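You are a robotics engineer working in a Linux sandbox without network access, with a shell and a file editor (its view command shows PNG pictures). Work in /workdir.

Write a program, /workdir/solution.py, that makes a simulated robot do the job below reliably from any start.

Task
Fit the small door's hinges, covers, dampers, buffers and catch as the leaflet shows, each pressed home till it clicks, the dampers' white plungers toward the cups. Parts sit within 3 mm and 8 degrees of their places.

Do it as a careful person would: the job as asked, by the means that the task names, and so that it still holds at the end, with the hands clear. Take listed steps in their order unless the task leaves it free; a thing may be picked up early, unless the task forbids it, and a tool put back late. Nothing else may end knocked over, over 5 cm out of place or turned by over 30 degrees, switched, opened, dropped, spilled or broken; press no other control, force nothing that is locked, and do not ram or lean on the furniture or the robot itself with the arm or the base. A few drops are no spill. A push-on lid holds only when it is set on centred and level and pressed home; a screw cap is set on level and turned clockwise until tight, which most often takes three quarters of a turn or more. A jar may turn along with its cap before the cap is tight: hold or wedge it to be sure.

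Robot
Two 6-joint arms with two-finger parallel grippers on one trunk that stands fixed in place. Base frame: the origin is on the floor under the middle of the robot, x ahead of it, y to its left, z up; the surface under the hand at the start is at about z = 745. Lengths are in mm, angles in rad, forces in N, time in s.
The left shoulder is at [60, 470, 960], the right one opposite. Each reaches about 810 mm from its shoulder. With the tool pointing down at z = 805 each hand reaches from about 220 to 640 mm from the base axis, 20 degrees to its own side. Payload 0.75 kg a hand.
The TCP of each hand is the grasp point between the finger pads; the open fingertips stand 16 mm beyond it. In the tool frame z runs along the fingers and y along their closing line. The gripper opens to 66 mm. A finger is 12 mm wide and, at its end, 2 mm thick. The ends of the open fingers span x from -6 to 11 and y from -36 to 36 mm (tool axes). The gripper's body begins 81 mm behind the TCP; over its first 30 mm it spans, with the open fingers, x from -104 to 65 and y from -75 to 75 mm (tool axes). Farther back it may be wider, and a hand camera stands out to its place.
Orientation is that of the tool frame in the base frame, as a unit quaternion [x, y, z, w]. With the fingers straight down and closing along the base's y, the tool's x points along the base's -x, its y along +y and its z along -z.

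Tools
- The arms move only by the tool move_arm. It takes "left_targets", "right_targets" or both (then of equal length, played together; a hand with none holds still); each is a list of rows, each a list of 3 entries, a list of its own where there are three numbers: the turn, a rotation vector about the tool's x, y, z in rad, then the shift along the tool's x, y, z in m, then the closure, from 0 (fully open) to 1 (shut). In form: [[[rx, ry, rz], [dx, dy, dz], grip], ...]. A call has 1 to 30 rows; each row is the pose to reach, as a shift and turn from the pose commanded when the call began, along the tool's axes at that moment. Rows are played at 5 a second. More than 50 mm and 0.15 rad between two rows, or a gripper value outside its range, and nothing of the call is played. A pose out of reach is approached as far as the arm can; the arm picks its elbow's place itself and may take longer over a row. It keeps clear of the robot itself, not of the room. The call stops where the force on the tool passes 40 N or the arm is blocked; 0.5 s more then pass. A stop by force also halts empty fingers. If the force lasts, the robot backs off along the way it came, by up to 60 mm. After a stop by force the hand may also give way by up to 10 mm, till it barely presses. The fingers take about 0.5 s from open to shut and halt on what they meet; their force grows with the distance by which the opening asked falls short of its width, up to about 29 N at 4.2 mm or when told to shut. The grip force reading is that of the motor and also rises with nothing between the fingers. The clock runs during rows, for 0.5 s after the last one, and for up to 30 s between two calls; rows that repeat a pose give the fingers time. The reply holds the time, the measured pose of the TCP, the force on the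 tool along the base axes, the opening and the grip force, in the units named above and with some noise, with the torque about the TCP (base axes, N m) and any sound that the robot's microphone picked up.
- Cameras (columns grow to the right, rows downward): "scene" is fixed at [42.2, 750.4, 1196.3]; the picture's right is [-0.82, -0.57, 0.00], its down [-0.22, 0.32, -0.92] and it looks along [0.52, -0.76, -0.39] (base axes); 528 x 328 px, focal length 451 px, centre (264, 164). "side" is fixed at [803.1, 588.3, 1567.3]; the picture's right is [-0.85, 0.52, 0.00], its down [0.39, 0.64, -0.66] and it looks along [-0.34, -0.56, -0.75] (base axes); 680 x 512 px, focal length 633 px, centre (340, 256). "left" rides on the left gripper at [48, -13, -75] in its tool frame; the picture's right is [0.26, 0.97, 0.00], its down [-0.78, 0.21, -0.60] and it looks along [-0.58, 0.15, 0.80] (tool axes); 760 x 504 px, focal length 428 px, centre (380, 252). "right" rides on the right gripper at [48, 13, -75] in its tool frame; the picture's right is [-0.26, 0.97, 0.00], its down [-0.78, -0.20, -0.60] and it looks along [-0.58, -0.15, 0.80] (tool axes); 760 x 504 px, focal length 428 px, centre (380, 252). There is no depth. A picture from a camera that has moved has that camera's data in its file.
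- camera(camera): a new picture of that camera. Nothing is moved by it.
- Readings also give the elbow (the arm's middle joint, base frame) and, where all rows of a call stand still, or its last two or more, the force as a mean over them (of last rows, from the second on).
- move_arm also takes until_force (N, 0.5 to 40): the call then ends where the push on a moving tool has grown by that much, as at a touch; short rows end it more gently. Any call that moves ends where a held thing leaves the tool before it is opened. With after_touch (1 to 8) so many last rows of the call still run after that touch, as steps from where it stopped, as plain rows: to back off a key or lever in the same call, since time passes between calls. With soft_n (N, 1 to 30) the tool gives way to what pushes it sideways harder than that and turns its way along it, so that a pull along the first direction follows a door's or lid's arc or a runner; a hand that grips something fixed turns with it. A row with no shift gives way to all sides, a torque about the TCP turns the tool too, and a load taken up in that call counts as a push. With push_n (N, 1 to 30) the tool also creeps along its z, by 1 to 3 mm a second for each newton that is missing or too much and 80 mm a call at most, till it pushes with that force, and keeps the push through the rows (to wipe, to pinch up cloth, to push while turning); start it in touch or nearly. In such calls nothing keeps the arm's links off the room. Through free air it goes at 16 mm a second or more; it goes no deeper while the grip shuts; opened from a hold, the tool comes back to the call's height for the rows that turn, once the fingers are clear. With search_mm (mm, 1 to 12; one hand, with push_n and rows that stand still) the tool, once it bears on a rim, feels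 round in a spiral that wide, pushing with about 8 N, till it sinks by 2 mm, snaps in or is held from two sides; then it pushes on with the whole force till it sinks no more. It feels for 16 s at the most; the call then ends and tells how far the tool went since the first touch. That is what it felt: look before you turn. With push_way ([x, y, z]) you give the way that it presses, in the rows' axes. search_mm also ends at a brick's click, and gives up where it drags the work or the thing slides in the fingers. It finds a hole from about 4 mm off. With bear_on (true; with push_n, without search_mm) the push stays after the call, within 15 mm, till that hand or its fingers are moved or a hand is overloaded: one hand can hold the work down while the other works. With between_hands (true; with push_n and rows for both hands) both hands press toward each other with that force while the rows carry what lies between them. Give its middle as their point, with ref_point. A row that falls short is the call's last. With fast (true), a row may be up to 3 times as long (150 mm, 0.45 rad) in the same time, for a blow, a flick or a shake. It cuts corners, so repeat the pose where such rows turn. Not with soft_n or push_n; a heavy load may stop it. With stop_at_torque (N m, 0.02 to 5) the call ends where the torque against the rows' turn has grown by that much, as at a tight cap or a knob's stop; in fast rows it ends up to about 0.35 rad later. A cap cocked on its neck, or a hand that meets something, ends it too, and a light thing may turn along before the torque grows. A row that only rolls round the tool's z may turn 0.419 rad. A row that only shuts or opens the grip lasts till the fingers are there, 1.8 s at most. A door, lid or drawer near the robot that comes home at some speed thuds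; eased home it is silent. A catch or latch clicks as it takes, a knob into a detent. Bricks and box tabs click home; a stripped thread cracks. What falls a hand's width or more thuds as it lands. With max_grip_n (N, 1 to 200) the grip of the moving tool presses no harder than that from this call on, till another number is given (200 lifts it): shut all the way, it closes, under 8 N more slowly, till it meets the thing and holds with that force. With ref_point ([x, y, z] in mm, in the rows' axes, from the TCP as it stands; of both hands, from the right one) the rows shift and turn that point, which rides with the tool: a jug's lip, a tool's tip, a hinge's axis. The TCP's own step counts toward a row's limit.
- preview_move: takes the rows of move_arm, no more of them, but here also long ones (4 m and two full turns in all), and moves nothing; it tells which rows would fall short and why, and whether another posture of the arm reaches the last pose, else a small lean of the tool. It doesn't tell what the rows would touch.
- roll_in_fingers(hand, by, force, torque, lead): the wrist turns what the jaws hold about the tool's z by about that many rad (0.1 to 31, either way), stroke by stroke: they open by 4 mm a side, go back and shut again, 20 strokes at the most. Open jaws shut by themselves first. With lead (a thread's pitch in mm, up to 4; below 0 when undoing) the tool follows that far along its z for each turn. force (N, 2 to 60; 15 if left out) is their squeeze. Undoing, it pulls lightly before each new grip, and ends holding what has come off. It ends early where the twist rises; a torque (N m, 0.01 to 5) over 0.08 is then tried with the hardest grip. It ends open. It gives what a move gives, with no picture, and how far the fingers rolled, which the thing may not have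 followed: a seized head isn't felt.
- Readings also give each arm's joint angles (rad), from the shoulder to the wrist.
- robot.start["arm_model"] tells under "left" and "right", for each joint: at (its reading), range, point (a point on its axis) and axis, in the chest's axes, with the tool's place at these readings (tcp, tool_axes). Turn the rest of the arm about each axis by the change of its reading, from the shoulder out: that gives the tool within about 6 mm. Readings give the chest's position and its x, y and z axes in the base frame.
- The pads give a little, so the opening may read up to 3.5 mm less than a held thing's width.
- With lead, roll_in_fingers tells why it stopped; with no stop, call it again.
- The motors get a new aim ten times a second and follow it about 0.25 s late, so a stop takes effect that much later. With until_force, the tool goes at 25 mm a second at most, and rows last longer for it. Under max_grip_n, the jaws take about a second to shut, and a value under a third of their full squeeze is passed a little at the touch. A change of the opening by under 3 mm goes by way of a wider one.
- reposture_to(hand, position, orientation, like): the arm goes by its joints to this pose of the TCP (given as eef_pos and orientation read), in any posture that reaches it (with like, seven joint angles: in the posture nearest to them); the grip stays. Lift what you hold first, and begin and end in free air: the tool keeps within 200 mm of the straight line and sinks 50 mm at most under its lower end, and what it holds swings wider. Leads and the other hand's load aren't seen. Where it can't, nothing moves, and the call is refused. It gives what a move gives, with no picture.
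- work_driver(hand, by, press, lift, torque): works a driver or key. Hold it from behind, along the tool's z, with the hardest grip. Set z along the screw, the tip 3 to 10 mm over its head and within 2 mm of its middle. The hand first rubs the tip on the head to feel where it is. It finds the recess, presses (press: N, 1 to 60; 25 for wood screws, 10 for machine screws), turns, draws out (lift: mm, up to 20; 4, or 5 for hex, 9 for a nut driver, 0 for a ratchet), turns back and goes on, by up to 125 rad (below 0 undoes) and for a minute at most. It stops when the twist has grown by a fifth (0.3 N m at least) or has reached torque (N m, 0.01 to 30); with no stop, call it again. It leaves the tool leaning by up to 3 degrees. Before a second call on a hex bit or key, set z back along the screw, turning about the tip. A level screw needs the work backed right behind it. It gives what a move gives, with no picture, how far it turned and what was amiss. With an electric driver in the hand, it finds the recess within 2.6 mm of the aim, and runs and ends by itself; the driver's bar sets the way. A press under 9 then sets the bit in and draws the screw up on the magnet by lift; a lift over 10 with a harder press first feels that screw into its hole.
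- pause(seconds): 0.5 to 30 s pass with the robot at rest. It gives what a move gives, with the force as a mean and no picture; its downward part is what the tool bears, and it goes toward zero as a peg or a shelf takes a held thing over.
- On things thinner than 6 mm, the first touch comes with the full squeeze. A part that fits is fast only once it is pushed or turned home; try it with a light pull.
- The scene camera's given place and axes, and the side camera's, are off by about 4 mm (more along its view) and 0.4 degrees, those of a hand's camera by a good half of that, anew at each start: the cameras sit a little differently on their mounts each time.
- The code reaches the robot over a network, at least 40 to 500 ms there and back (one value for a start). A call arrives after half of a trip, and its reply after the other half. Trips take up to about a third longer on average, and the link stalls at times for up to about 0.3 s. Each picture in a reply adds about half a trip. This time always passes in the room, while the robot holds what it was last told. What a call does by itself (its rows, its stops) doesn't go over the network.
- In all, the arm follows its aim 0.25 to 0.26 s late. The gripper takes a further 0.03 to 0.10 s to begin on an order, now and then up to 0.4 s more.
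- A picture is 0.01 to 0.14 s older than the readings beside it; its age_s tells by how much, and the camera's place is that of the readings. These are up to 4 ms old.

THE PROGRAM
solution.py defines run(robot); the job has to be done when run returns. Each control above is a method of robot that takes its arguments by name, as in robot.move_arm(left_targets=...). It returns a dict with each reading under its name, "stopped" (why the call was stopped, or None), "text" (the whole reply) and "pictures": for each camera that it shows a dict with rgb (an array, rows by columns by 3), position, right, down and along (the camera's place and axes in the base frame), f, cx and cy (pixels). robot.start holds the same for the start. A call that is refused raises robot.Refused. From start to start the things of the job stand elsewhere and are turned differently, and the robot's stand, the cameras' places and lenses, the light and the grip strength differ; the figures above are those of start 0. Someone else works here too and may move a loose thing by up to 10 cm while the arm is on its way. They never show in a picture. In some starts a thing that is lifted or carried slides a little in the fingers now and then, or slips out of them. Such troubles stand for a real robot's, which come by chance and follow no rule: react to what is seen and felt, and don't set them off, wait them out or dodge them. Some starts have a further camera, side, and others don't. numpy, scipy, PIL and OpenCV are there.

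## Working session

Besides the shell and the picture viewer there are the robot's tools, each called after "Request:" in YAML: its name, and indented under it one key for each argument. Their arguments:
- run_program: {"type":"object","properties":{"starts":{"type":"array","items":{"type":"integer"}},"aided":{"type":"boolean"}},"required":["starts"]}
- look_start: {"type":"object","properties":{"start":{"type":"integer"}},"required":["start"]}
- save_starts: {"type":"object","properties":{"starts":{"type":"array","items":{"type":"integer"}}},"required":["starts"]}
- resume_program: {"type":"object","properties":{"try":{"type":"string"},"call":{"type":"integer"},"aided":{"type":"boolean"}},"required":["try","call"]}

Start 0 reads:
time_s: 0.0
left_eef_pos: [358.5, 216.4, 1012.3]
left_orientation: [0.0, 1.0, 0.004, -0.004]
left_force: [0.7, 0.1, 0.9]
left_wrist_torque: [0.0, -0.01, -0.02]
left_opening: 66.1
left_gripper_force: 0.1
left_joint angles: [0.705, 0.124, 0.0, 1.574, -0.002, 1.454, 0.703]
left_elbow: [133.1, 408.0, 1249.9]
right_eef_pos: [346.2, -74.6, 1034.6]
right_orientation: [-0.001, 1.0, -0.005, -0.004]
right_force: [1.0, 0.3, -0.6]
right_wrist_torque: [-0.02, 0.0, 0.0]
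right_opening: 66.1
right_gripper_force: 0.0
right_joint angles: [0.944, 0.487, 0.0, 0.958, 0.0, 1.709, 0.941]
right_elbow: [172.9, -314.0, 1197.0]
chest position: [-0.0, -0.1, 960.1]
chest axes: [[1.0, 0.0, 0.0], [0.0, 1.0, 0.0], [0.0, 0.0, 1.0]]
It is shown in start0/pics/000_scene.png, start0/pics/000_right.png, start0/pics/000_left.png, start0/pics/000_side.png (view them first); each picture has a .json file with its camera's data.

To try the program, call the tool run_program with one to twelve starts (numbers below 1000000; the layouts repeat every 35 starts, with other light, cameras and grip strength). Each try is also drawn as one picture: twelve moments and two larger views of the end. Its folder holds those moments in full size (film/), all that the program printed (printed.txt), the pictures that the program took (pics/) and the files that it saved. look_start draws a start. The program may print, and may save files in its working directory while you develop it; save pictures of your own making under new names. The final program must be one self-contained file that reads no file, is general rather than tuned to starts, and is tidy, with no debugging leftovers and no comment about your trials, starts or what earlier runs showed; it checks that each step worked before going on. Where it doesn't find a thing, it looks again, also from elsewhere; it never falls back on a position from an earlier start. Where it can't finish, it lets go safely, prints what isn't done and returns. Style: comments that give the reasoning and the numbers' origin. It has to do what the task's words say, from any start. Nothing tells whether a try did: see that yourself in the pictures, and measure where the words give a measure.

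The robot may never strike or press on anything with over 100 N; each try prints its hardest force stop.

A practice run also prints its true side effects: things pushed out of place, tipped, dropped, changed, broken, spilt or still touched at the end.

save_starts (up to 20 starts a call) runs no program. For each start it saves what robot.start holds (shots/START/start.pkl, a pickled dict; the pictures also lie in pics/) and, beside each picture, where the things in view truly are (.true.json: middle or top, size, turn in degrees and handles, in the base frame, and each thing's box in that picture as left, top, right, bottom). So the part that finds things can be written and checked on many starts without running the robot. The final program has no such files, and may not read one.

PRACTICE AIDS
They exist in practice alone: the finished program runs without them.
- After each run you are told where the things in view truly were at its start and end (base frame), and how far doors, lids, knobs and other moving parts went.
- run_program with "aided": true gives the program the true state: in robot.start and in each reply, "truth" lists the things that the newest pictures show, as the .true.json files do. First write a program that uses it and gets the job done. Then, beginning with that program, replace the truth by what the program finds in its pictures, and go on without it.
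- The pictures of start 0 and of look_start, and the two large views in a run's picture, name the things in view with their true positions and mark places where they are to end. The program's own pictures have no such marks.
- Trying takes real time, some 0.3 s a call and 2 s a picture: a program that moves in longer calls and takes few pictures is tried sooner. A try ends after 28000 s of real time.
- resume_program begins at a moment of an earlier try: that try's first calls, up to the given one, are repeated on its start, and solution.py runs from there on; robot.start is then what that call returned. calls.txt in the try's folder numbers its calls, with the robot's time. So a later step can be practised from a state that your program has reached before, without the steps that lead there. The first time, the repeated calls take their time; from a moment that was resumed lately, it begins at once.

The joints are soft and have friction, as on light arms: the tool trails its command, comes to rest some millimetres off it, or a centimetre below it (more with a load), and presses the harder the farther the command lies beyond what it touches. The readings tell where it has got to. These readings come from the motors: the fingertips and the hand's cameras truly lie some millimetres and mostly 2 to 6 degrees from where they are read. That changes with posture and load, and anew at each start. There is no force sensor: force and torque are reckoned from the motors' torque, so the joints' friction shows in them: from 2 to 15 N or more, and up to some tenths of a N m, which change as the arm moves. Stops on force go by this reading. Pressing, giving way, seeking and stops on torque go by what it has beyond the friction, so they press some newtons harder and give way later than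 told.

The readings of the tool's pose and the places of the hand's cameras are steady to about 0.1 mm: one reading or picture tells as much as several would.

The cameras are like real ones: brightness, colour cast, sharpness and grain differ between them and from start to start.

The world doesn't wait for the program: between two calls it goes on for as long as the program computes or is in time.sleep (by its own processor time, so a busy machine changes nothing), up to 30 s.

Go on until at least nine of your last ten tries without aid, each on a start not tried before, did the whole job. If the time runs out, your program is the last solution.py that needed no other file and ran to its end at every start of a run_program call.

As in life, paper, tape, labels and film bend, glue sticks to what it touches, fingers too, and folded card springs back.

```bash
cd /workdir; ls -laR . | head -50; cat start0/pics/*.json; nproc; free -g; python3 -V
```

```text
.:
total 16
drwxr-xr-x  4 agent agent 4096 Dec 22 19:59 .
drwxr-xr-x 22 root  root  4096 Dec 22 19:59 ..
drwxr-xr-x  2 agent agent 4096 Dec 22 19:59 pics
drwxr-xr-x  3 agent agent 4096 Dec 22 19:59 start0

./pics:
total 8
drwxr-xr-x 2 agent agent 4096 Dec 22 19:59 .
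drwxr-xr-x 4 agent agent 4096 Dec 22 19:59 ..

./start0:
total 12
drwxr-xr-x 3 agent agent 4096 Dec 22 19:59 .
drwxr-xr-x 4 agent agent 4096 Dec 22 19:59 ..
drwxr-xr-x 2 agent agent 4096 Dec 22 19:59 pics

./start0/pics:
total 1860
drwxr-xr-x 2 agent agent   4096 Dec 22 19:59 .
drwxr-xr-x 3 agent agent   4096 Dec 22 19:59 ..
-rw-r--r-- 1 agent agent    196 Jan  1  1970 000_left.json
-rw-r--r-- 1 agent agent 572355 Jan  1  1970 000_left.png
-rw-r--r-- 1 agent agent    196 Jan  1  1970 000_right.json
-rw-r--r-- 1 agent agent 431059 Jan  1  1970 000_right.png
-rw-r--r-- 1 agent agent    194 Jan  1  1970 000_scene.json
-rw-r--r-- 1 agent agent 280814 Jan  1  1970 000_scene.png
-rw-r--r-- 1 agent agent    196 Jan  1  1970 000_side.json
-rw-r--r-- 1 agent agent 587632 Jan  1  1970 000_side.png
{"position": [310.2, 202.4, 1087.3], "right": [-0.2568, 0.9664, 0.0094], "down": [0.7802, 0.2016, 0.5922], "along": [0.5705, 0.1593, -0.8057], "f": 428.5, "cx": 380.0, "cy": 252.0, "age_s": 0.023}{"position": [297.8, -60.9, 1110.3], "right": [0.2526, 0.9674, -0.0135], "down": [0.7811, -0.1957, 0.5929], "along": [0.571, -0.1603, -0.8051], "f": 428.5, "cx": 380.0, "cy": 252.0, "age_s": 0.05}{"position": [42.2, 750.4, 1196.3], "right": [-0.8216, -0.57, 0.0], "down": [-0.2228, 0.3212, -0.9204], "along": [0.5247, -0.7562, -0.3909], "f": 450.6, "cx": 264.0, "cy": 164.0, "age_s": 0.035}{"position": [803.1, 588.3, 1567.3], "right": [-0.8533, 0.5214, 0.0], "down": [0.3924, 0.6423, -0.6584], "along": [-0.3433, -0.5618, -0.7527], "f": 632.7, "cx": 340.0, "cy": 256.0, "age_s": 0.035}2
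               total        used        free      shared  buff/cache   available
Mem:               3           0           3           0           0           3
Swap:              0           0           0
Python 3.13.15
```

View /workdir/start0/pics/000_scene.png

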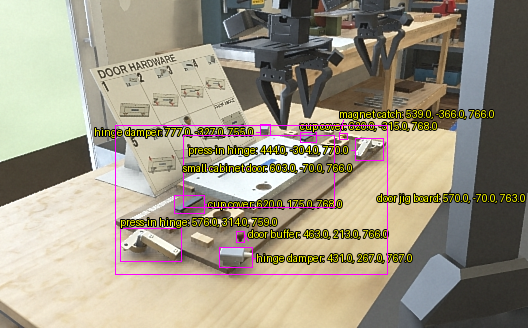

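View /workdir/start0/pics/000_right.png

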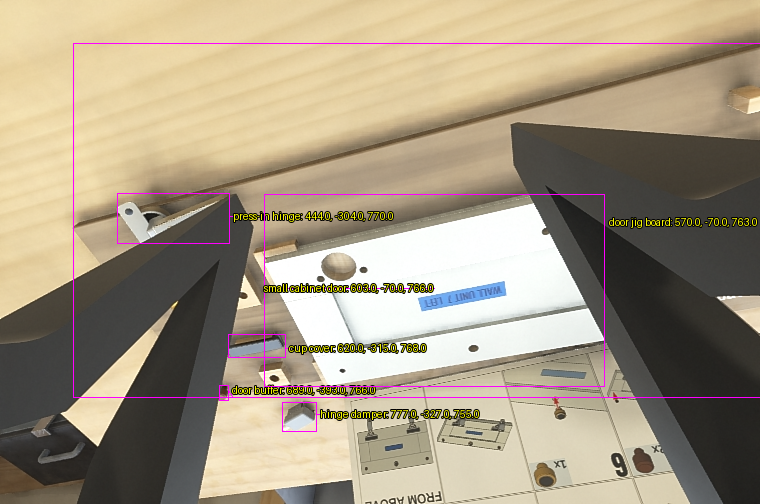

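View /workdir/start0/pics/000_left.png

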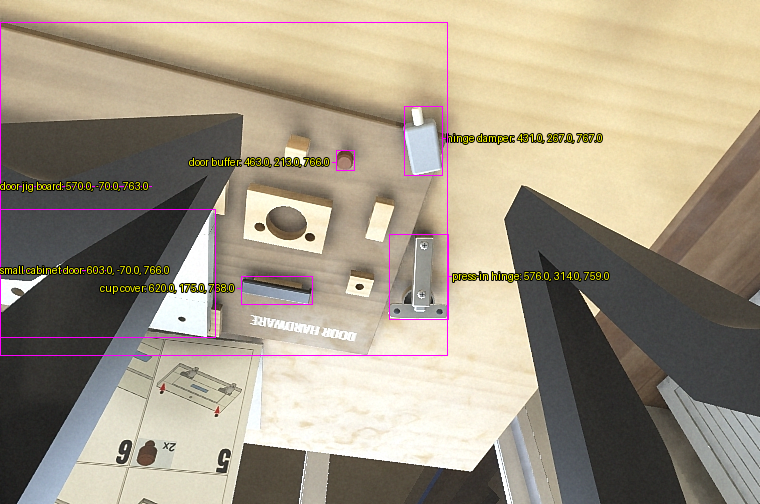

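View /workdir/start0/pics/000_side.png

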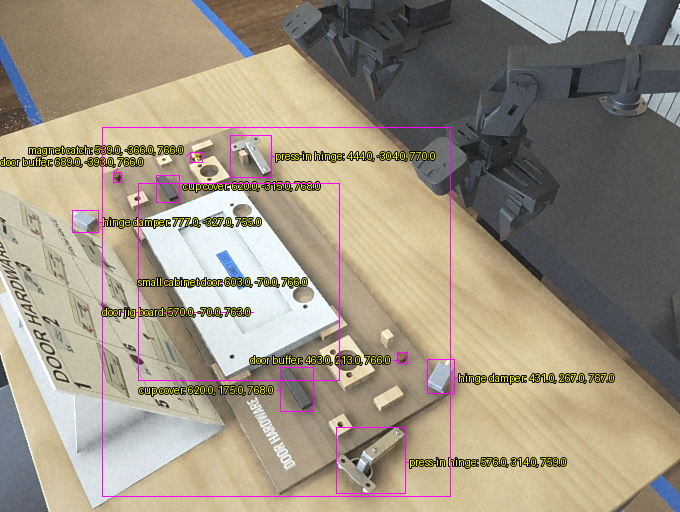

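Request:
save_starts:
  starts: [0,1,2,3,4,5,6,7,8,9,10,11,12,13,14,15,16,17,18,19]

```text
shots/0: start.pkl, pics/000_scene.true.json, pics/000_right.true.json, pics/000_left.true.json, pics/000_side.true.json
shots/1: start.pkl, pics/000_scene.true.json, pics/000_right.true.json, pics/000_left.true.json, pics/000_side.true.json
shots/2: start.pkl, pics/000_scene.true.json, pics/000_right.true.json, pics/000_left.true.json, pics/000_side.true.json
shots/3: start.pkl, pics/000_scene.true.json, pics/000_right.true.json, pics/000_left.true.json, pics/000_side.true.json
shots/4: start.pkl, pics/000_scene.true.json, pics/000_right.true.json, pics/000_left.true.json, pics/000_side.true.json
shots/5: start.pkl, pics/000_scene.true.json, pics/000_right.true.json, pics/000_left.true.json, pics/000_side.true.json
shots/6: start.pkl, pics/000_scene.true.json, pics/000_right.true.json, pics/000_left.true.json, pics/000_side.true.json
shots/7: start.pkl, pics/000_scene.true.json, pics/000_right.true.json, pics/000_left.true.json, pics/000_side.true.json
shots/8: start.pkl, pics/000_scene.true.json, pics/000_right.true.json, pics/000_left.true.json, pics/000_side.true.json
shots/9: start.pkl, pics/000_scene.true.json, pics/000_right.true.json, pics/000_left.true.json, pics/000_side.true.json
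shots/10: start.pkl, pics/000_scene.true.json, pics/000_right.true.json, pics/000_left.true.json, pics/000_side.true.json
shots/11: start.pkl, pics/000_scene.true.json, pics/000_right.true.json, pics/000_left.true.json, pics/000_side.true.json
shots/12: start.pkl, pics/000_scene.true.json, pics/000_right.true.json, pics/000_left.true.json, pics/000_side.true.json
shots/13: start.pkl, pics/000_scene.true.json, pics/000_right.true.json, pics/000_left.true.json, pics/000_side.true.json
shots/14: start.pkl, pics/000_scene.true.json, pics/000_right.true.json, pics/000_left.true.json, pics/000_side.true.json
shots/15: start.pkl, pics/000_scene.true.json, pics/000_right.true.json, pics/000_left.true.json, pics/000_side.true.json
shots/16: start.pkl, pics/000_scene.true.json, pics/000_right.true.json, pics/000_left.true.json, pics/000_side.true.json
shots/17: start.pkl, pics/000_scene.true.json, pics/000_right.true.json, pics/000_left.true.json, pics/000_side.true.json
shots/18: start.pkl, pics/000_scene.true.json, pics/000_right.true.json, pics/000_left.true.json, pics/000_side.true.json
shots/19: start.pkl, pics/000_scene.true.json, pics/000_right.true.json, pics/000_left.true.json, pics/000_side.true.json
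```

```bash
cd /workdir; ls -R shots | head -40; cat shots/0/pics/*side*.true.json; pip list 2>/dev/null
```

```text
shots:
0
1
10
11
12
13
14
15
16
17
18
19
2
3
4
5
6
7
8
9

shots/0:
pics
start.pkl

shots/0/pics:
000_left.json
000_left.png
000_left.true.json
000_right.json
000_right.png
000_right.true.json
000_scene.json
000_scene.png
000_scene.true.json
000_side.json
000_side.png
000_side.true.json

{"time_s": 0.0, "things": [{"name": "press-in hinge", "centre": [576.0, 314.0, 759.0], "size": [62.0, 96.0, 40.0], "yaw": -77.0, "tilt": 21, "foot_top_z": [723.0, 794.0], "box": [336, 427, 405, 493]}, {"name": "press-in hinge", "centre": [444.0, -304.0, 770.0], "size": [62.0, 96.0, 40.0], "yaw": -179.0, "tilt": 21, "foot_top_z": [735.0, 806.0], "box": [230, 135, 271, 177]}, {"name": "cup cover", "centre": [620.0, 175.0, 768.0], "size": [68.0, 17.0, 7.0], "yaw": -90.0, "tilt": 0, "foot_top_z": [764.0, 771.0], "box": [280, 367, 313, 411]}, {"name": "cup cover", "centre": [620.0, -315.0, 768.0], "size": [68.0, 17.0, 7.0], "yaw": -90.0, "tilt": 0, "foot_top_z": [764.0, 771.0], "box": [156, 175, 179, 202]}, {"name": "hinge damper", "centre": [431.0, 267.0, 767.0], "size": [24.0, 52.0, 21.0], "yaw": 117.0, "tilt": 0, "foot_top_z": [757.0, 778.0], "box": [427, 359, 454, 393]}, {"name": "hinge damper", "centre": [777.0, -327.0, 755.0], "size": [24.0, 52.0, 21.0], "yaw": -155.0, "tilt": 0, "foot_top_z": [745.0, 766.0], "box": [72, 210, 98, 232]}, {"name": "door buffer", "centre": [463.0, 213.0, 766.0], "size": [14.0, 13.0, 18.0], "yaw": -119.0, "tilt": 0, "foot_top_z": [757.0, 774.0], "box": [397, 352, 407, 363]}, {"name": "door buffer", "centre": [689.0, -393.0, 766.0], "size": [14.0, 13.0, 18.0], "yaw": 123.0, "tilt": 0, "foot_top_z": [757.0, 774.0], "box": [113, 172, 121, 182]},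 {"name": "magnet catch", "centre": [539.0, -366.0, 766.0], "size": [21.0, 20.0, 19.0], "yaw": -172.0, "tilt": 61, "foot_top_z": [749.0, 782.0], "box": [190, 152, 202, 162]}, {"name": "door jig board", "centre": [570.0, -70.0, 763.0], "size": [720.0, 280.0, 37.0], "yaw": -90.0, "tilt": 0, "foot_top_z": [745.0, 782.0], "box": [102, 127, 450, 496]}, {"name": "small cabinet door", "centre": [603.0, -70.0, 766.0], "size": [360.0, 190.0, 19.0], "yaw": -90.0, "tilt": 0, "foot_top_z": [757.0, 776.0], "box": [138, 183, 339, 380]}]}
```

Request:
save_starts:
  starts: [20,21,22,23,24,25,26,27,28,29,30,31,32,33,34]

```text
shots/20: start.pkl, pics/000_scene.true.json, pics/000_right.true.json, pics/000_left.true.json, pics/000_side.true.json
shots/21: start.pkl, pics/000_scene.true.json, pics/000_right.true.json, pics/000_left.true.json, pics/000_side.true.json
shots/22: start.pkl, pics/000_scene.true.json, pics/000_right.true.json, pics/000_left.true.json, pics/000_side.true.json
shots/23: start.pkl, pics/000_scene.true.json, pics/000_right.true.json, pics/000_left.true.json, pics/000_side.true.json
shots/24: start.pkl, pics/000_scene.true.json, pics/000_right.true.json, pics/000_left.true.json, pics/000_side.true.json
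shots/25: start.pkl, pics/000_scene.true.json, pics/000_right.true.json, pics/000_left.true.json, pics/000_side.true.json
shots/26: start.pkl, pics/000_scene.true.json, pics/000_right.true.json, pics/000_left.true.json, pics/000_side.true.json
shots/27: start.pkl, pics/000_scene.true.json, pics/000_right.true.json, pics/000_left.true.json, pics/000_side.true.json
shots/28: start.pkl, pics/000_scene.true.json, pics/000_right.true.json, pics/000_left.true.json, pics/000_side.true.json
shots/29: start.pkl, pics/000_scene.true.json, pics/000_right.true.json, pics/000_left.true.json, pics/000_side.true.json
shots/30: start.pkl, pics/000_scene.true.json, pics/000_right.true.json, pics/000_left.true.json, pics/000_side.true.json
shots/31: start.pkl, pics/000_scene.true.json, pics/000_right.true.json, pics/000_left.true.json, pics/000_side.true.json
shots/32: start.pkl, pics/000_scene.true.json, pics/000_right.true.json, pics/000_left.true.json, pics/000_side.true.json
shots/33: start.pkl, pics/000_scene.true.json, pics/000_right.true.json, pics/000_left.true.json, pics/000_side.true.json
shots/34: start.pkl, pics/000_scene.true.json, pics/000_right.true.json, pics/000_left.true.json, pics/000_side.true.json
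```

```bash
cd /workdir; cat > summ.py <<'E'
import json,glob,pickle,numpy as np
for s in range(35):
    th={}
    for f in glob.glob(f'shots/{s}/pics/*.true.json'):
        for t in json.load(open(f))['things']:
            th[(t['name'],tuple(t['centre']))]=t
    d=pickle.load(open(f'shots/{s}/start.pkl','rb'))
    print('==',s,list(d['pictures']),d['left_eef_pos'],d['right_eef_pos'],d['chest position'],d['arm_model']['left']['point'][1],[round(p['f']) for p in d['pictures'].values()])
    for k in sorted(th):
        t=th[k]; print('   ',t['name'],t['centre'],t['size'],t['yaw'],t['tilt'],t['foot_top_z'],{a:b for a,b in t.items() if a not in('name','centre','size','yaw','tilt','foot_top_z','box')} or '')
E
python3 summ.py > summ.txt; head -150 summ.txt
```

```text
== 0 ['scene', 'right', 'left', 'side'] [358.5, 216.4, 1012.3] [346.2, -74.6, 1034.6] [-0.0, -0.1, 960.1] [60.0, 470.0, 0.0] [451, 428, 428, 633]
    cup cover [620.0, -315.0, 768.0] [68.0, 17.0, 7.0] -90.0 0 [764.0, 771.0] 
    cup cover [620.0, 175.0, 768.0] [68.0, 17.0, 7.0] -90.0 0 [764.0, 771.0] 
    door buffer [463.0, 213.0, 766.0] [14.0, 13.0, 18.0] -119.0 0 [757.0, 774.0] 
    door buffer [689.0, -393.0, 766.0] [14.0, 13.0, 18.0] 123.0 0 [757.0, 774.0] 
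    door jig board [570.0, -70.0, 763.0] [720.0, 280.0, 37.0] -90.0 0 [745.0, 782.0] 
    hinge damper [431.0, 267.0, 767.0] [24.0, 52.0, 21.0] 117.0 0 [757.0, 778.0] 
    hinge damper [777.0, -327.0, 755.0] [24.0, 52.0, 21.0] -155.0 0 [745.0, 766.0] 
    magnet catch [539.0, -366.0, 766.0] [21.0, 20.0, 19.0] -172.0 61 [749.0, 782.0] 
    press-in hinge [444.0, -304.0, 770.0] [62.0, 96.0, 40.0] -179.0 21 [735.0, 806.0] 
    press-in hinge [576.0, 314.0, 759.0] [62.0, 96.0, 40.0] -77.0 21 [723.0, 794.0] 
    small cabinet door [603.0, -70.0, 766.0] [360.0, 190.0, 19.0] -90.0 0 [757.0, 776.0] 
== 1 ['scene', 'right', 'left', 'side'] [298.1, 191.9, 1089.2] [283.8, -59.9, 1053.9] [-0.0, -0.0, 960.1] [60.0, 470.0, 0.0] [451, 428, 428, 537]
    cup cover [570.0, -265.0, 768.0] [68.0, 17.0, 7.0] -90.0 0 [764.0, 771.0] 
    cup cover [570.0, 225.0, 768.0] [68.0, 17.0, 7.0] -90.0 0 [764.0, 771.0] 
    door buffer [498.0, 327.0, 766.0] [14.0, 13.0, 18.0] 148.0 0 [757.0, 774.0] 
    door buffer [640.0, -353.0, 766.0] [14.0, 13.0, 18.0] 151.0 0 [757.0, 774.0] 
    door jig board [520.0, -20.0, 763.0] [720.0, 280.0, 37.0] -90.0 0 [745.0, 782.0] 
    hinge damper [369.0, 28.0, 767.0] [24.0, 52.0, 21.0] -87.0 53 [740.0, 794.0] 
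    hinge damper [627.0, -295.0, 770.0] [24.0, 52.0, 21.0] -33.0 8 [756.0, 784.0] 
    magnet catch [444.0, -395.0, 754.0] [21.0, 20.0, 19.0] 14.0 61 [737.0, 770.0] 
    press-in hinge [378.0, -253.0, 767.0] [62.0, 96.0, 40.0] -161.0 31 [725.0, 808.0] 
    press-in hinge [572.0, 416.0, 759.0] [62.0, 96.0, 40.0] -163.0 21 [723.0, 794.0] 
    small cabinet door [553.0, -20.0, 766.0] [360.0, 190.0, 19.0] -90.0 0 [757.0, 776.0] 
== 2 ['scene', 'right', 'left', 'side'] [422.4, 274.9, 1007.3] [339.3, -103.3, 1034.0] [-0.2, -0.1, 960.0] [60.0, 470.0, 0.0] [451, 428, 428, 650]
    cup cover [570.0, -315.0, 768.0] [68.0, 17.0, 7.0] -90.0 0 [764.0, 771.0] 
    cup cover [570.0, 175.0, 768.0] [68.0, 17.0, 7.0] -90.0 0 [764.0, 771.0] 
    door buffer [427.0, -461.0, 754.0] [14.0, 13.0, 18.0] 125.0 0 [745.0, 763.0] 
    door buffer [533.0, 156.0, 764.0] [14.0, 13.0, 18.0] 88.0 90 [754.0, 773.0] 
    door jig board [520.0, -70.0, 763.0] [720.0, 280.0, 37.0] -90.0 0 [745.0, 782.0] 
    hinge damper [389.0, 216.0, 767.0] [24.0, 52.0, 21.0] -46.0 0 [757.0, 778.0] 
    hinge damper [512.0, -470.0, 755.0] [24.0, 52.0, 21.0] -51.0 0 [745.0, 766.0] 
    magnet catch [367.0, -289.0, 754.0] [21.0, 20.0, 19.0] 105.0 0 [745.0, 764.0] 
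    press-in hinge [348.0, 126.0, 763.0] [62.0, 96.0, 40.0] -70.0 27 [720.0, 806.0] 
    press-in hinge [361.0, -25.0, 759.0] [62.0, 96.0, 40.0] -178.0 21 [721.0, 797.0] 
    small cabinet door [553.0, -70.0, 766.0] [360.0, 190.0, 19.0] -90.0 0 [757.0, 776.0] 
== 3 ['scene', 'right', 'left', 'side'] [310.4, 170.2, 1078.4] [344.4, -80.2, 1018.3] [-0.1, -0.0, 960.1] [60.0, 470.0, 0.0] [431, 428, 428, 703]
    cup cover [570.0, -265.0, 768.0] [68.0, 17.0, 7.0] -90.0 0 [764.0, 771.0] 
    cup cover [570.0, 225.0, 768.0] [68.0, 17.0, 7.0] -90.0 0 [764.0, 771.0] 
    door buffer [351.0, 304.0, 754.0] [14.0, 13.0, 18.0] -141.0 180 [745.0, 763.0] 
    door buffer [429.0, -198.0, 766.0] [14.0, 13.0, 18.0] -110.0 0 [757.0, 774.0] 
    door jig board [520.0, -20.0, 763.0] [720.0, 280.0, 37.0] -90.0 0 [745.0, 782.0] 
    hinge damper [390.0, -361.0, 767.0] [24.0, 52.0, 21.0] -116.0 0 [757.0, 778.0] 
    hinge damper [508.0, 226.0, 772.0] [24.0, 52.0, 21.0] -173.0 0 [762.0, 783.0] 
    magnet catch [406.0, -413.0, 754.0] [21.0, 20.0, 19.0] -155.0 0 [745.0, 764.0] 
    press-in hinge [378.0, 165.0, 767.0] [62.0, 96.0, 40.0] -121.0 31 [725.0, 808.0] 
    press-in hinge [395.0, -113.0, 770.0] [62.0, 96.0, 40.0] 40.0 21 [735.0, 806.0] 
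    small cabinet door [553.0, -20.0, 766.0] [360.0, 190.0, 19.0] -90.0 0 [757.0, 776.0] 
== 4 ['scene', 'right', 'left', 'side'] [345.6, 235.6, 1044.9] [281.7, -69.3, 1055.0] [-0.2, -0.1, 959.8] [60.0, 470.0, 0.0] [445, 428, 428, 582]
    cup cover [570.0, -315.0, 768.0] [68.0, 17.0, 7.0] -90.0 0 [764.0, 771.0] 
    cup cover [570.0, 175.0, 768.0] [68.0, 17.0, 7.0] -90.0 0 [764.0, 771.0] 
    door buffer [415.0, -180.0, 766.0] [14.0, 13.0, 18.0] -140.0 0 [757.0, 774.0] 
    door buffer [531.0, 316.0, 754.0] [14.0, 13.0, 18.0] -84.0 0 [745.0, 763.0] 
    door jig board [520.0, -70.0, 763.0] [720.0, 280.0, 37.0] -90.0 0 [745.0, 782.0] 
    hinge damper [418.0, 250.0, 767.0] [24.0, 52.0, 21.0] -17.0 0 [757.0, 778.0] 
    hinge damper [487.0, -448.0, 755.0] [24.0, 52.0, 21.0] 95.0 0 [745.0, 766.0] 
    magnet catch [709.0, -301.0, 754.0] [21.0, 20.0, 19.0] -102.0 180 [745.0, 764.0] 
    press-in hinge [386.0, -82.0, 767.0] [62.0, 96.0, 40.0] -36.0 31 [724.0, 809.0] 
    press-in hinge [388.0, -355.0, 762.0] [62.0, 96.0, 40.0] 94.0 10 [734.0, 790.0] 
    small cabinet door [553.0, -70.0, 766.0] [360.0, 190.0, 19.0] -90.0 0 [757.0, 776.0] 
== 5 ['scene', 'right', 'left', 'side'] [363.0, 208.2, 1019.7] [326.0, -137.6, 1053.2] [-0.1, 0.1, 960.1] [60.0, 470.0, 0.0] [451, 428, 428, 688]
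    cup cover [570.0, -365.0, 768.0] [68.0, 17.0, 7.0] -90.0 0 [764.0, 771.0] 
    cup cover [570.0, 125.0, 768.0] [68.0, 17.0, 7.0] -90.0 0 [764.0, 771.0] 
    door buffer [396.0, -81.0, 766.0] [14.0, 13.0, 18.0] 160.0 0 [757.0, 774.0] 
    door buffer [597.0, -350.0, 764.0] [14.0, 13.0, 18.0] -89.0 90 [755.0, 773.0] 
    door jig board [520.0, -120.0, 763.0] [720.0, 280.0, 37.0] -90.0 0 [745.0, 782.0] 
    hinge damper [548.0, 268.0, 755.0] [24.0, 52.0, 21.0] 21.0 180 [745.0, 766.0] 
    hinge damper [677.0, -428.0, 755.0] [24.0, 52.0, 21.0] 7.0 0 [745.0, 766.0] 
    magnet catch [385.0, -305.0, 766.0] [21.0, 20.0, 19.0] 99.0 0 [757.0, 776.0] 
    press-in hinge [363.0, -155.0, 763.0] [62.0, 96.0, 40.0] -158.0 53 [714.0, 812.0] 
    press-in hinge [603.0, 230.0, 770.0] [62.0, 96.0, 40.0] 74.0 21 [735.0, 806.0] 
    small cabinet door [553.0, -120.0, 766.0] [360.0, 190.0, 19.0] -90.0 0 [757.0, 776.0] 
== 6 ['scene', 'right', 'left', 'side'] [314.3, 163.8, 1092.1] [266.4, -115.1, 1080.0] [-0.2, 0.1, 960.3] [60.0, 470.0, 0.0] [442, 428, 428, 703]
    cup cover [570.0, -315.0, 768.0] [68.0, 17.0, 7.0] -90.0 0 [764.0, 771.0] 
    cup cover [570.0, 175.0, 768.0] [68.0, 17.0, 7.0] -90.0 0 [764.0, 771.0] 
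    door buffer [387.0, 133.0, 766.0] [14.0, 13.0, 18.0] 80.0 0 [757.0, 774.0] 
    door buffer [443.0, -319.0, 766.0] [14.0, 13.0, 18.0] -5.0 0 [757.0, 774.0] 
    door jig board [520.0, -70.0, 763.0] [720.0, 280.0, 37.0] -90.0 0 [745.0, 782.0] 
    hinge damper [365.0, 178.0, 757.0] [24.0, 52.0, 21.0] 176.0 90 [745.0, 769.0] 
    hinge damper [505.0, -455.0, 756.0] [24.0, 52.0, 21.0] 158.0 8 [743.0, 770.0] 
    magnet catch [425.0, -263.0, 766.0] [21.0, 20.0, 19.0] -177.0 0 [757.0, 776.0] 
    press-in hinge [408.0, 4.0, 770.0] [62.0, 96.0, 40.0] 174.0 21 [735.0, 806.0] 
    press-in hinge [694.0, -407.0, 761.0] [62.0, 96.0, 40.0] 135.0 31 [716.0, 805.0] 
    small cabinet door [553.0, -70.0, 766.0] [360.0, 190.0, 19.0] -90.0 0 [757.0, 776.0] 
== 7 ['scene', 'right', 'left', 'side'] [266.8, 114.3, 1065.2] [267.3, -111.2, 1063.0] [0.0, 0.1, 960.0] [60.0, 470.0, 0.0] [384, 428, 428, 514]
    cup cover [570.0, -265.0, 768.0] [68.0, 17.0, 7.0] -90.0 0 [764.0, 771.0] 
    cup cover [570.0, 225.0, 768.0] [68.0, 17.0, 7.0] -90.0 0 [764.0, 771.0] 
    door buffer [514.0, 359.0, 754.0] [14.0, 13.0, 18.0] 150.0 0 [745.0, 763.0] 
    door buffer [527.0, -444.0, 754.0] [14.0, 13.0, 18.0] 65.0 0 [745.0, 763.0] 
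    door jig board [520.0, -20.0, 763.0] [720.0, 280.0, 37.0] -90.0 0 [745.0, 782.0] 
    hinge damper [384.0, 35.0, 767.0] [24.0, 52.0, 21.0] 84.0 0 [757.0, 778.0] 
    hinge damper [440.0, -431.0, 755.0] [24.0, 52.0, 21.0] 141.0 0 [745.0, 766.0] 
    magnet catch [562.0, -359.0, 766.0] [21.0, 20.0, 19.0] 14.0 0 [757.0, 776.0] 
    press-in hinge [363.0, -96.0, 759.0] [62.0, 96.0, 40.0] 2.0 21 [721.0, 797.0] 
    press-in hinge [378.0, -253.0, 767.0] [62.0, 96.0, 40.0] -39.0 31 [725.0, 808.0] 
    small cabinet door [553.0, -20.0, 766.0] [360.0, 190.0, 19.0] -90.0 0 [757.0, 776.0] 
== 8 ['scene', 'right', 'left', 'side'] [373.3, 189.2, 1022.4] [346.9, -71.9, 1023.0] [0.2, -0.2, 959.9] [60.0, 470.0, 0.0] [451, 428, 428, 703]
    cup cover [620.0, -265.0, 768.0] [68.0, 17.0, 7.0] -90.0 0 [764.0, 771.0] 
    cup cover [620.0, 225.0, 768.0] [68.0, 17.0, 7.0] -90.0 0 [764.0, 771.0] 
    door buffer [504.0, 366.0, 754.0] [14.0, 13.0, 18.0] -137.0 0 [745.0, 763.0] 
    door buffer [689.0, -323.0, 766.0] [14.0, 13.0, 18.0] -11.0 0 [757.0, 774.0] 
    door jig board [570.0, -20.0, 763.0] [720.0, 280.0, 37.0] -90.0 0 [745.0, 782.0] 
    hinge damper [436.0, -22.0, 767.0] [24.0, 52.0, 21.0] -147.0 0 [757.0, 778.0] 
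    hinge damper [671.0, -411.0, 755.0] [24.0, 52.0, 21.0] 135.0 0 [745.0, 766.0] 
    magnet catch [585.0, -373.0, 766.0] [21.0, 20.0, 19.0] 54.0 0 [757.0, 776.0] 
    press-in hinge [438.0, -240.0, 767.0] [62.0, 96.0, 40.0] -87.0 31 [725.0, 808.0] 
    press-in hinge [640.0, 344.0, 762.0] [62.0, 96.0, 40.0] 55.0 10 [734.0, 790.0] 
    small cabinet door [603.0, -20.0, 766.0] [360.0, 190.0, 19.0] -90.0 0 [757.0, 776.0] 
== 9 ['scene', 'right', 'left', 'side'] [386.9, 349.8, 1011.2] [343.8, -84.2, 1004.7] [0.0, 0.0, 960.0] [60.0, 470.0, 0.0] [451, 428, 428, 703]
    cup cover [570.0, -265.0, 768.0] [68.0, 17.0, 7.0] -90.0 0 [764.0, 771.0] 
    cup cover [570.0, 225.0, 768.0] [68.0, 17.0, 7.0] -90.0 0 [764.0, 771.0] 
    door buffer [555.0, -438.0, 754.0] [14.0, 13.0, 18.0] -167.0 0 [745.0, 763.0] 
    door buffer [561.0, 373.0, 754.0] [14.0, 13.0, 18.0] 108.0 0 [745.0, 763.0] 
    door jig board [520.0, -20.0, 763.0] [720.0, 280.0, 37.0] -90.0 0 [745.0, 782.0] 
    hinge damper [403.0, -98.0, 767.0] [24.0, 52.0, 21.0] 34.0 0 [757.0, 778.0] 
    hinge damper [493.0, 389.0, 755.0] [24.0, 52.0, 21.0] -29.0 0 [745.0, 766.0] 
    magnet catch [635.0, -412.0, 754.0] [21.0, 20.0, 19.0] 138.0 180 [745.0, 764.0] 
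    press-in hinge [346.0, 252.0, 763.0] [62.0, 96.0, 40.0] -110.0 26 [720.0, 805.0] 
    press-in hinge [413.0, -266.0, 779.0] [62.0, 96.0, 40.0] 125.0 3 [756.0, 802.0] 
    small cabinet door [553.0, -20.0, 766.0] [360.0, 190.0, 19.0] -90.0 0 [757.0, 776.0] 
== 10 ['scene', 'right', 'left', 'side'] [359.8, 213.8, 1057.5] [343.1, -86.1, 998.5] [0.0, 0.1, 960.0] [60.0, 470.0, 0.0] [451, 428, 428, 603]
    cup cover [570.0, -265.0, 768.0] [68.0, 17.0, 7.0] -90.0 0 [764.0, 771.0] 
    cup cover [570.0, 225.0, 768.0] [68.0, 17.0, 7.0] -90.0 0 [764.0, 771.0] 
    door buffer [526.0, -416.0, 754.0] [14.0, 13.0, 18.0] -42.0 0 [745.0, 763.0] 
    door buffer [690.0, 254.0, 754.0] [14.0, 13.0, 18.0] 39.0 180 [745.0, 763.0] 
    door jig board [520.0, -20.0, 763.0] [720.0, 280.0, 37.0] -90.0 0 [745.0, 782.0] 
    hinge damper [351.0, -148.0, 757.0] [24.0, 52.0, 21.0] 175.0 90 [745.0, 769.0] 
    hinge damper [391.0, 20.0, 767.0] [24.0, 52.0, 21.0] 165.0 0 [757.0, 778.0] 
    magnet catch [423.0, -325.0, 766.0] [21.0, 20.0, 19.0] -5.0 0 [757.0, 776.0] 
    press-in hinge [382.0, 210.0, 762.0] [62.0, 96.0, 40.0] 41.0 10 [734.0, 790.0] 
    press-in hinge [601.0, -391.0, 762.0] [62.0, 96.0, 40.0] -110.0 10 [733.0, 791.0] 
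    small cabinet door [553.0, -20.0, 766.0] [360.0, 190.0, 19.0] -90.0 0 [757.0, 776.0] 
== 11 ['scene', 'right', 'left', 'side'] [371.3, 192.9, 993.4] [328.4, -132.8, 1057.3] [-0.1, 0.0, 959.9] [60.0, 470.0, 0.0] [451, 428, 428, 635]
    cup cover [570.0, -315.0, 768.0] [68.0, 17.0, 7.0] -90.0 0 [764.0, 771.0] 
    cup cover [570.0, 175.0, 768.0] [68.0, 17.0, 7.0] -90.0 0 [764.0, 771.0] 
    door buffer [417.0, -91.0, 766.0] [14.0, 13.0, 18.0] 48.0 0 [757.0, 774.0] 
    door buffer [615.0, 267.0, 766.0] [14.0, 13.0, 18.0] 167.0 0 [757.0, 774.0] 
    door jig board [520.0, -70.0, 763.0] [720.0, 280.0, 37.0] -90.0 0 [745.0, 782.0] 
    hinge damper [390.0, -444.0, 760.0] [24.0, 52.0, 21.0] -117.0 31 [745.0, 776.0] 
    hinge damper [399.0, 53.0, 767.0] [24.0, 52.0, 21.0] -176.0 0 [757.0, 778.0] 
    magnet catch [464.0, -380.0, 767.0] [21.0, 20.0, 19.0] 160.0 5 [756.0, 778.0] 
    press-in hinge [489.0, 281.0, 765.0] [62.0, 96.0, 40.0] -4.0 1 [744.0, 785.0] 
    press-in hinge [517.0, -474.0, 759.0] [62.0, 96.0, 40.0] -70.0 21 [723.0, 794.0] 
    small cabinet door [553.0, -70.0, 766.0] [360.0, 190.0, 19.0] -90.0 0 [757.0, 776.0] 
== 12 ['scene', 'right', 'left', 'side'] [300.2, 188.9, 1086.0] [338.7, -101.4, 1009.0] [0.1, -0.2, 960.2] [60.0, 470.0, 0.0] [429, 428, 428, 703]
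    cup cover [570.0, -265.0, 768.0] [68.0, 17.0, 7.0] -90.0 0 [764.0, 771.0] 
    cup cover [570.0, 225.0, 768.0] [68.0, 17.0, 7.0] -90.0 0 [764.0, 771.0] 
    door buffer [385.0, 358.0, 754.0] [14.0, 13.0, 18.0] -173.0 0 [745.0, 763.0] 
    door buffer [454.0, -443.0, 754.0] [14.0, 13.0, 18.0] -157.0 0 [745.0, 763.0] 
    door jig board [520.0, -20.0, 763.0] [720.0, 280.0, 37.0] -90.0 0 [745.0, 782.0] 
```

```bash
cd /workdir; grep == summ.txt; grep -E "jig|cabinet" summ.txt; cut -d[ -f1 summ.txt | grep -v == | sort | uniq -c
```

```text
== 0 ['scene', 'right', 'left', 'side'] [358.5, 216.4, 1012.3] [346.2, -74.6, 1034.6] [-0.0, -0.1, 960.1] [60.0, 470.0, 0.0] [451, 428, 428, 633]
== 1 ['scene', 'right', 'left', 'side'] [298.1, 191.9, 1089.2] [283.8, -59.9, 1053.9] [-0.0, -0.0, 960.1] [60.0, 470.0, 0.0] [451, 428, 428, 537]
== 2 ['scene', 'right', 'left', 'side'] [422.4, 274.9, 1007.3] [339.3, -103.3, 1034.0] [-0.2, -0.1, 960.0] [60.0, 470.0, 0.0] [451, 428, 428, 650]
== 3 ['scene', 'right', 'left', 'side'] [310.4, 170.2, 1078.4] [344.4, -80.2, 1018.3] [-0.1, -0.0, 960.1] [60.0, 470.0, 0.0] [431, 428, 428, 703]
== 4 ['scene', 'right', 'left', 'side'] [345.6, 235.6, 1044.9] [281.7, -69.3, 1055.0] [-0.2, -0.1, 959.8] [60.0, 470.0, 0.0] [445, 428, 428, 582]
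== 5 ['scene', 'right', 'left', 'side'] [363.0, 208.2, 1019.7] [326.0, -137.6, 1053.2] [-0.1, 0.1, 960.1] [60.0, 470.0, 0.0] [451, 428, 428, 688]
== 6 ['scene', 'right', 'left', 'side'] [314.3, 163.8, 1092.1] [266.4, -115.1, 1080.0] [-0.2, 0.1, 960.3] [60.0, 470.0, 0.0] [442, 428, 428, 703]
== 7 ['scene', 'right', 'left', 'side'] [266.8, 114.3, 1065.2] [267.3, -111.2, 1063.0] [0.0, 0.1, 960.0] [60.0, 470.0, 0.0] [384, 428, 428, 514]
== 8 ['scene', 'right', 'left', 'side'] [373.3, 189.2, 1022.4] [346.9, -71.9, 1023.0] [0.2, -0.2, 959.9] [60.0, 470.0, 0.0] [451, 428, 428, 703]
== 9 ['scene', 'right', 'left', 'side'] [386.9, 349.8, 1011.2] [343.8, -84.2, 1004.7] [0.0, 0.0, 960.0] [60.0, 470.0, 0.0] [451, 428, 428, 703]
== 10 ['scene', 'right', 'left', 'side'] [359.8, 213.8, 1057.5] [343.1, -86.1, 998.5] [0.0, 0.1, 960.0] [60.0, 470.0, 0.0] [451, 428, 428, 603]
== 11 ['scene', 'right', 'left', 'side'] [371.3, 192.9, 993.4] [328.4, -132.8, 1057.3] [-0.1, 0.0, 959.9] [60.0, 470.0, 0.0] [451, 428, 428, 635]
== 12 ['scene', 'right', 'left', 'side'] [300.2, 188.9, 1086.0] [338.7, -101.4, 1009.0] [0.1, -0.2, 960.2] [60.0, 470.0, 0.0] [429, 428, 428, 703]
== 13 ['scene', 'right', 'left', 'side'] [368.4, 198.6, 1020.2] [346.2, -72.9, 1028.2] [-0.1, 0.0, 960.0] [60.0, 470.0, 0.0] [411, 428, 428, 703]
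== 14 ['scene', 'right', 'left', 'side'] [370.1, 193.9, 999.1] [347.3, -67.9, 1015.5] [-0.1, -0.1, 959.9] [60.0, 470.0, 0.0] [406, 428, 428, 503]
== 15 ['scene', 'right', 'left', 'side'] [462.3, 374.0, 1039.5] [289.6, -10.8, 1045.2] [-0.0, 0.0, 960.2] [60.0, 470.0, 0.0] [419, 428, 428, 589]
== 16 ['scene', 'right', 'left', 'side'] [439.6, 307.9, 1018.2] [341.3, -92.9, 971.5] [0.1, -0.3, 960.1] [60.0, 470.0, 0.0] [440, 428, 428, 703]
== 17 ['scene', 'right', 'left', 'side'] [388.3, 264.7, 1064.3] [352.7, -26.3, 992.1] [0.1, 0.0, 960.0] [60.0, 470.0, 0.0] [438, 428, 428, 698]
== 18 ['scene', 'right', 'left', 'side'] [316.1, 274.6, 1103.0] [289.0, 15.5, 969.8] [-0.1, 0.1, 959.9] [60.0, 470.0, 0.0] [451, 428, 428, 703]
== 19 ['scene', 'right', 'left', 'side'] [391.5, 416.7, 1074.3] [289.0, 17.5, 970.1] [0.2, 0.1, 960.0] [60.0, 470.0, 0.0] [451, 428, 428, 652]
== 20 ['scene', 'right', 'left', 'side'] [293.2, 358.3, 1042.1] [353.3, 9.6, 969.9] [-0.1, 0.1, 959.9] [60.0, 470.0, 0.0] [439, 428, 428, 703]
== 21 ['scene', 'right', 'left', 'side'] [338.0, 247.3, 1070.5] [349.3, -58.4, 1021.6] [-0.1, 0.1, 960.0] [60.0, 470.0, 0.0] [451, 428, 428, 566]
== 22 ['scene', 'right', 'left', 'side'] [417.5, 311.8, 1045.2] [341.4, -92.4, 1036.3] [-0.0, -0.1, 960.1] [60.0, 470.0, 0.0] [451, 428, 428, 618]
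== 23 ['scene', 'right', 'left', 'side'] [400.4, 281.4, 1065.3] [344.2, -80.4, 971.7] [-0.1, 0.1, 959.9] [60.0, 470.0, 0.0] [451, 428, 428, 585]
== 24 ['scene', 'right', 'left', 'side'] [332.1, 254.4, 1082.9] [346.7, -70.8, 1010.9] [-0.1, 0.2, 960.1] [60.0, 470.0, 0.0] [451, 428, 428, 703]
== 25 ['scene', 'right', 'left', 'side'] [379.4, 299.4, 994.6] [353.5, -18.1, 970.7] [0.1, -0.2, 960.1] [60.0, 470.0, 0.0] [451, 428, 428, 497]
== 26 ['scene', 'right', 'left', 'side'] [393.4, 228.7, 995.7] [338.4, -103.9, 1029.1] [-0.2, -0.1, 960.0] [60.0, 470.0, 0.0] [451, 428, 428, 703]
== 27 ['scene', 'right', 'left', 'side'] [447.4, 304.2, 1001.8] [337.2, -107.1, 1036.2] [-0.1, 0.2, 960.1] [60.0, 470.0, 0.0] [451, 428, 428, 576]
== 28 ['scene', 'right', 'left', 'side'] [317.1, 273.0, 1064.4] [348.6, -61.3, 993.5] [-0.0, -0.0, 959.9] [60.0, 470.0, 0.0] [425, 428, 428, 580]
== 29 ['scene', 'right', 'left', 'side'] [389.4, 269.1, 1018.6] [335.4, -113.2, 1036.3] [0.0, 0.0, 960.0] [60.0, 470.0, 0.0] [400, 428, 428, 703]
== 30 ['scene', 'right', 'left', 'side'] [350.3, 229.7, 1080.3] [368.1, -663.7, 1049.4] [0.1, 0.0, 959.9] [60.0, 470.0, 0.0] [400, 428, 428, 680]
== 31 ['scene', 'right', 'left', 'side'] [377.0, 342.1, 1059.1] [351.8, -41.1, 1010.6] [0.1, 0.1, 959.9] [60.0, 470.0, 0.0] [381, 428, 428, 555]
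== 32 ['scene', 'right', 'left', 'side'] [340.7, 243.8, 1077.7] [337.8, -104.9, 994.4] [0.1, -0.1, 960.0] [60.0, 470.0, 0.0] [451, 428, 428, 536]
== 33 ['scene', 'right', 'left', 'side'] [325.8, 317.5, 1026.4] [352.6, -32.8, 1011.4] [-0.1, -0.1, 960.0] [60.0, 470.0, 0.0] [394, 428, 428, 528]
== 34 ['scene', 'right', 'left', 'side'] [300.1, 189.1, 1081.1] [345.8, -75.9, 1011.8] [-0.2, 0.0, 960.1] [60.0, 470.0, 0.0] [429, 428, 428, 621]
    door jig board [570.0, -70.0, 763.0] [720.0, 280.0, 37.0] -90.0 0 [745.0, 782.0] 
    small cabinet door [603.0, -70.0, 766.0] [360.0, 190.0, 19.0] -90.0 0 [757.0, 776.0] 
    door jig board [520.0, -20.0, 763.0] [720.0, 280.0, 37.0] -90.0 0 [745.0, 782.0] 
    small cabinet door [553.0, -20.0, 766.0] [360.0, 190.0, 19.0] -90.0 0 [757.0, 776.0] 
    door jig board [520.0, -70.0, 763.0] [720.0, 280.0, 37.0] -90.0 0 [745.0, 782.0] 
    small cabinet door [553.0, -70.0, 766.0] [360.0, 190.0, 19.0] -90.0 0 [757.0, 776.0] 
    door jig board [520.0, -20.0, 763.0] [720.0, 280.0, 37.0] -90.0 0 [745.0, 782.0] 
    small cabinet door [553.0, -20.0, 766.0] [360.0, 190.0, 19.0] -90.0 0 [757.0, 776.0] 
    door jig board [520.0, -70.0, 763.0] [720.0, 280.0, 37.0] -90.0 0 [745.0, 782.0] 
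    small cabinet door [553.0, -70.0, 766.0] [360.0, 190.0, 19.0] -90.0 0 [757.0, 776.0] 
    door jig board [520.0, -120.0, 763.0] [720.0, 280.0, 37.0] -90.0 0 [745.0, 782.0] 
    small cabinet door [553.0, -120.0, 766.0] [360.0, 190.0, 19.0] -90.0 0 [757.0, 776.0] 
    door jig board [520.0, -70.0, 763.0] [720.0, 280.0, 37.0] -90.0 0 [745.0, 782.0] 
    small cabinet door [553.0, -70.0, 766.0] [360.0, 190.0, 19.0] -90.0 0 [757.0, 776.0] 
    door jig board [520.0, -20.0, 763.0] [720.0, 280.0, 37.0] -90.0 0 [745.0, 782.0] 
    small cabinet door [553.0, -20.0, 766.0] [360.0, 190.0, 19.0] -90.0 0 [757.0, 776.0] 
    door jig board [570.0, -20.0, 763.0] [720.0, 280.0, 37.0] -90.0 0 [745.0, 782.0] 
    small cabinet door [603.0, -20.0, 766.0] [360.0, 190.0, 19.0] -90.0 0 [757.0, 776.0] 
    door jig board [520.0, -20.0, 763.0] [720.0, 280.0, 37.0] -90.0 0 [745.0, 782.0] 
    small cabinet door [553.0, -20.0, 766.0] [360.0, 190.0, 19.0] -90.0 0 [757.0, 776.0] 
    door jig board [520.0, -20.0, 763.0] [720.0, 280.0, 37.0] -90.0 0 [745.0, 782.0] 
    small cabinet door [553.0, -20.0, 766.0] [360.0, 190.0, 19.0] -90.0 0 [757.0, 776.0] 
    door jig board [520.0, -70.0, 763.0] [720.0, 280.0, 37.0] -90.0 0 [745.0, 782.0] 
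    small cabinet door [553.0, -70.0, 766.0] [360.0, 190.0, 19.0] -90.0 0 [757.0, 776.0] 
    door jig board [520.0, -20.0, 763.0] [720.0, 280.0, 37.0] -90.0 0 [745.0, 782.0] 
    small cabinet door [553.0, -20.0, 766.0] [360.0, 190.0, 19.0] -90.0 0 [757.0, 776.0] 
    door jig board [520.0, -70.0, 763.0] [720.0, 280.0, 37.0] -90.0 0 [745.0, 782.0] 
    small cabinet door [553.0, -70.0, 766.0] [360.0, 190.0, 19.0] -90.0 0 [757.0, 776.0] 
    door jig board [520.0, -70.0, 763.0] [720.0, 280.0, 37.0] -90.0 0 [745.0, 782.0] 
    small cabinet door [553.0, -70.0, 766.0] [360.0, 190.0, 19.0] -90.0 0 [757.0, 776.0] 
    door jig board [520.0, -20.0, 763.0] [720.0, 280.0, 37.0] -90.0 0 [745.0, 782.0] 
    small cabinet door [553.0, -20.0, 766.0] [360.0, 190.0, 19.0] -90.0 0 [757.0, 776.0] 
    door jig board [520.0, -20.0, 763.0] [720.0, 280.0, 37.0] -90.0 0 [745.0, 782.0] 
    small cabinet door [553.0, -20.0, 766.0] [360.0, 190.0, 19.0] -90.0 0 [757.0, 776.0] 
    door jig board [520.0, -20.0, 763.0] [720.0, 280.0, 37.0] -90.0 0 [745.0, 782.0] 
    small cabinet door [553.0, -20.0, 766.0] [360.0, 190.0, 19.0] -90.0 0 [757.0, 776.0] 
    door jig board [520.0, 80.0, 763.0] [720.0, 280.0, 37.0] -90.0 0 [745.0, 782.0] 
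    small cabinet door [553.0, 80.0, 766.0] [360.0, 190.0, 19.0] -90.0 0 [757.0, 776.0] 
    door jig board [520.0, 30.0, 763.0] [720.0, 280.0, 37.0] -90.0 0 [745.0, 782.0] 
    small cabinet door [553.0, 30.0, 766.0] [360.0, 190.0, 19.0] -90.0 0 [757.0, 776.0] 
    door jig board [570.0, 80.0, 763.0] [720.0, 280.0, 37.0] -90.0 0 [745.0, 782.0] 
    small cabinet door [603.0, 80.0, 766.0] [360.0, 190.0, 19.0] -90.0 0 [757.0, 776.0] 
    door jig board [520.0, -20.0, 763.0] [720.0, 280.0, 37.0] -90.0 0 [745.0, 782.0] 
    small cabinet door [553.0, -20.0, 766.0] [360.0, 190.0, 19.0] -90.0 0 [757.0, 776.0] 
    door jig board [520.0, -120.0, 763.0] [720.0, 280.0, 37.0] -90.0 0 [745.0, 782.0] 
    small cabinet door [553.0, -120.0, 766.0] [360.0, 190.0, 19.0] -90.0 0 [757.0, 776.0] 
    door jig board [520.0, -20.0, 763.0] [720.0, 280.0, 37.0] -90.0 0 [745.0, 782.0] 
    small cabinet door [553.0, -20.0, 766.0] [360.0, 190.0, 19.0] -90.0 0 [757.0, 776.0] 
    door jig board [570.0, 30.0, 763.0] [720.0, 280.0, 37.0] -90.0 0 [745.0, 782.0] 
    small cabinet door [603.0, 30.0, 766.0] [360.0, 190.0, 19.0] -90.0 0 [757.0, 776.0] 
    door jig board [520.0, -20.0, 763.0] [720.0, 280.0, 37.0] -90.0 0 [745.0, 782.0] 
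    small cabinet door [553.0, -20.0, 766.0] [360.0, 190.0, 19.0] -90.0 0 [757.0, 776.0] 
    door jig board [520.0, -20.0, 763.0] [720.0, 280.0, 37.0] -90.0 0 [745.0, 782.0] 
    small cabinet door [553.0, -20.0, 766.0] [360.0, 190.0, 19.0] -90.0 0 [757.0, 776.0] 
    door jig board [520.0, -20.0, 763.0] [720.0, 280.0, 37.0] -90.0 0 [745.0, 782.0] 
    small cabinet door [553.0, -20.0, 766.0] [360.0, 190.0, 19.0] -90.0 0 [757.0, 776.0] 
    door jig board [520.0, 30.0, 763.0] [720.0, 280.0, 37.0] -90.0 0 [745.0, 782.0] 
    small cabinet door [553.0, 30.0, 766.0] [360.0, 190.0, 19.0] -90.0 0 [757.0, 776.0] 
    door jig board [520.0, -70.0, 763.0] [720.0, 280.0, 37.0] -90.0 0 [745.0, 782.0] 
    small cabinet door [553.0, -70.0, 766.0] [360.0, 190.0, 19.0] -90.0 0 [757.0, 776.0] 
    door jig board [520.0, -20.0, 763.0] [720.0, 280.0, 37.0] -90.0 0 [745.0, 782.0] 
    small cabinet door [553.0, -20.0, 766.0] [360.0, 190.0, 19.0] -90.0 0 [757.0, 776.0] 
    door jig board [570.0, -70.0, 763.0] [720.0, 280.0, 37.0] -90.0 0 [745.0, 782.0] 
    small cabinet door [603.0, -70.0, 766.0] [360.0, 190.0, 19.0] -90.0 0 [757.0, 776.0] 
    door jig board [570.0, 80.0, 763.0] [720.0, 280.0, 37.0] -90.0 0 [745.0, 782.0] 
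    small cabinet door [603.0, 80.0, 766.0] [360.0, 190.0, 19.0] -90.0 0 [757.0, 776.0] 
    door jig board [520.0, -20.0, 763.0] [720.0, 280.0, 37.0] -90.0 0 [745.0, 782.0] 
    small cabinet door [553.0, -20.0, 766.0] [360.0, 190.0, 19.0] -90.0 0 [757.0, 776.0] 
     70     cup cover 
     70     door buffer 
     34     door jig board 
     70     hinge damper 
     35     magnet catch 
     70     press-in hinge 
     34     small cabinet door 
```

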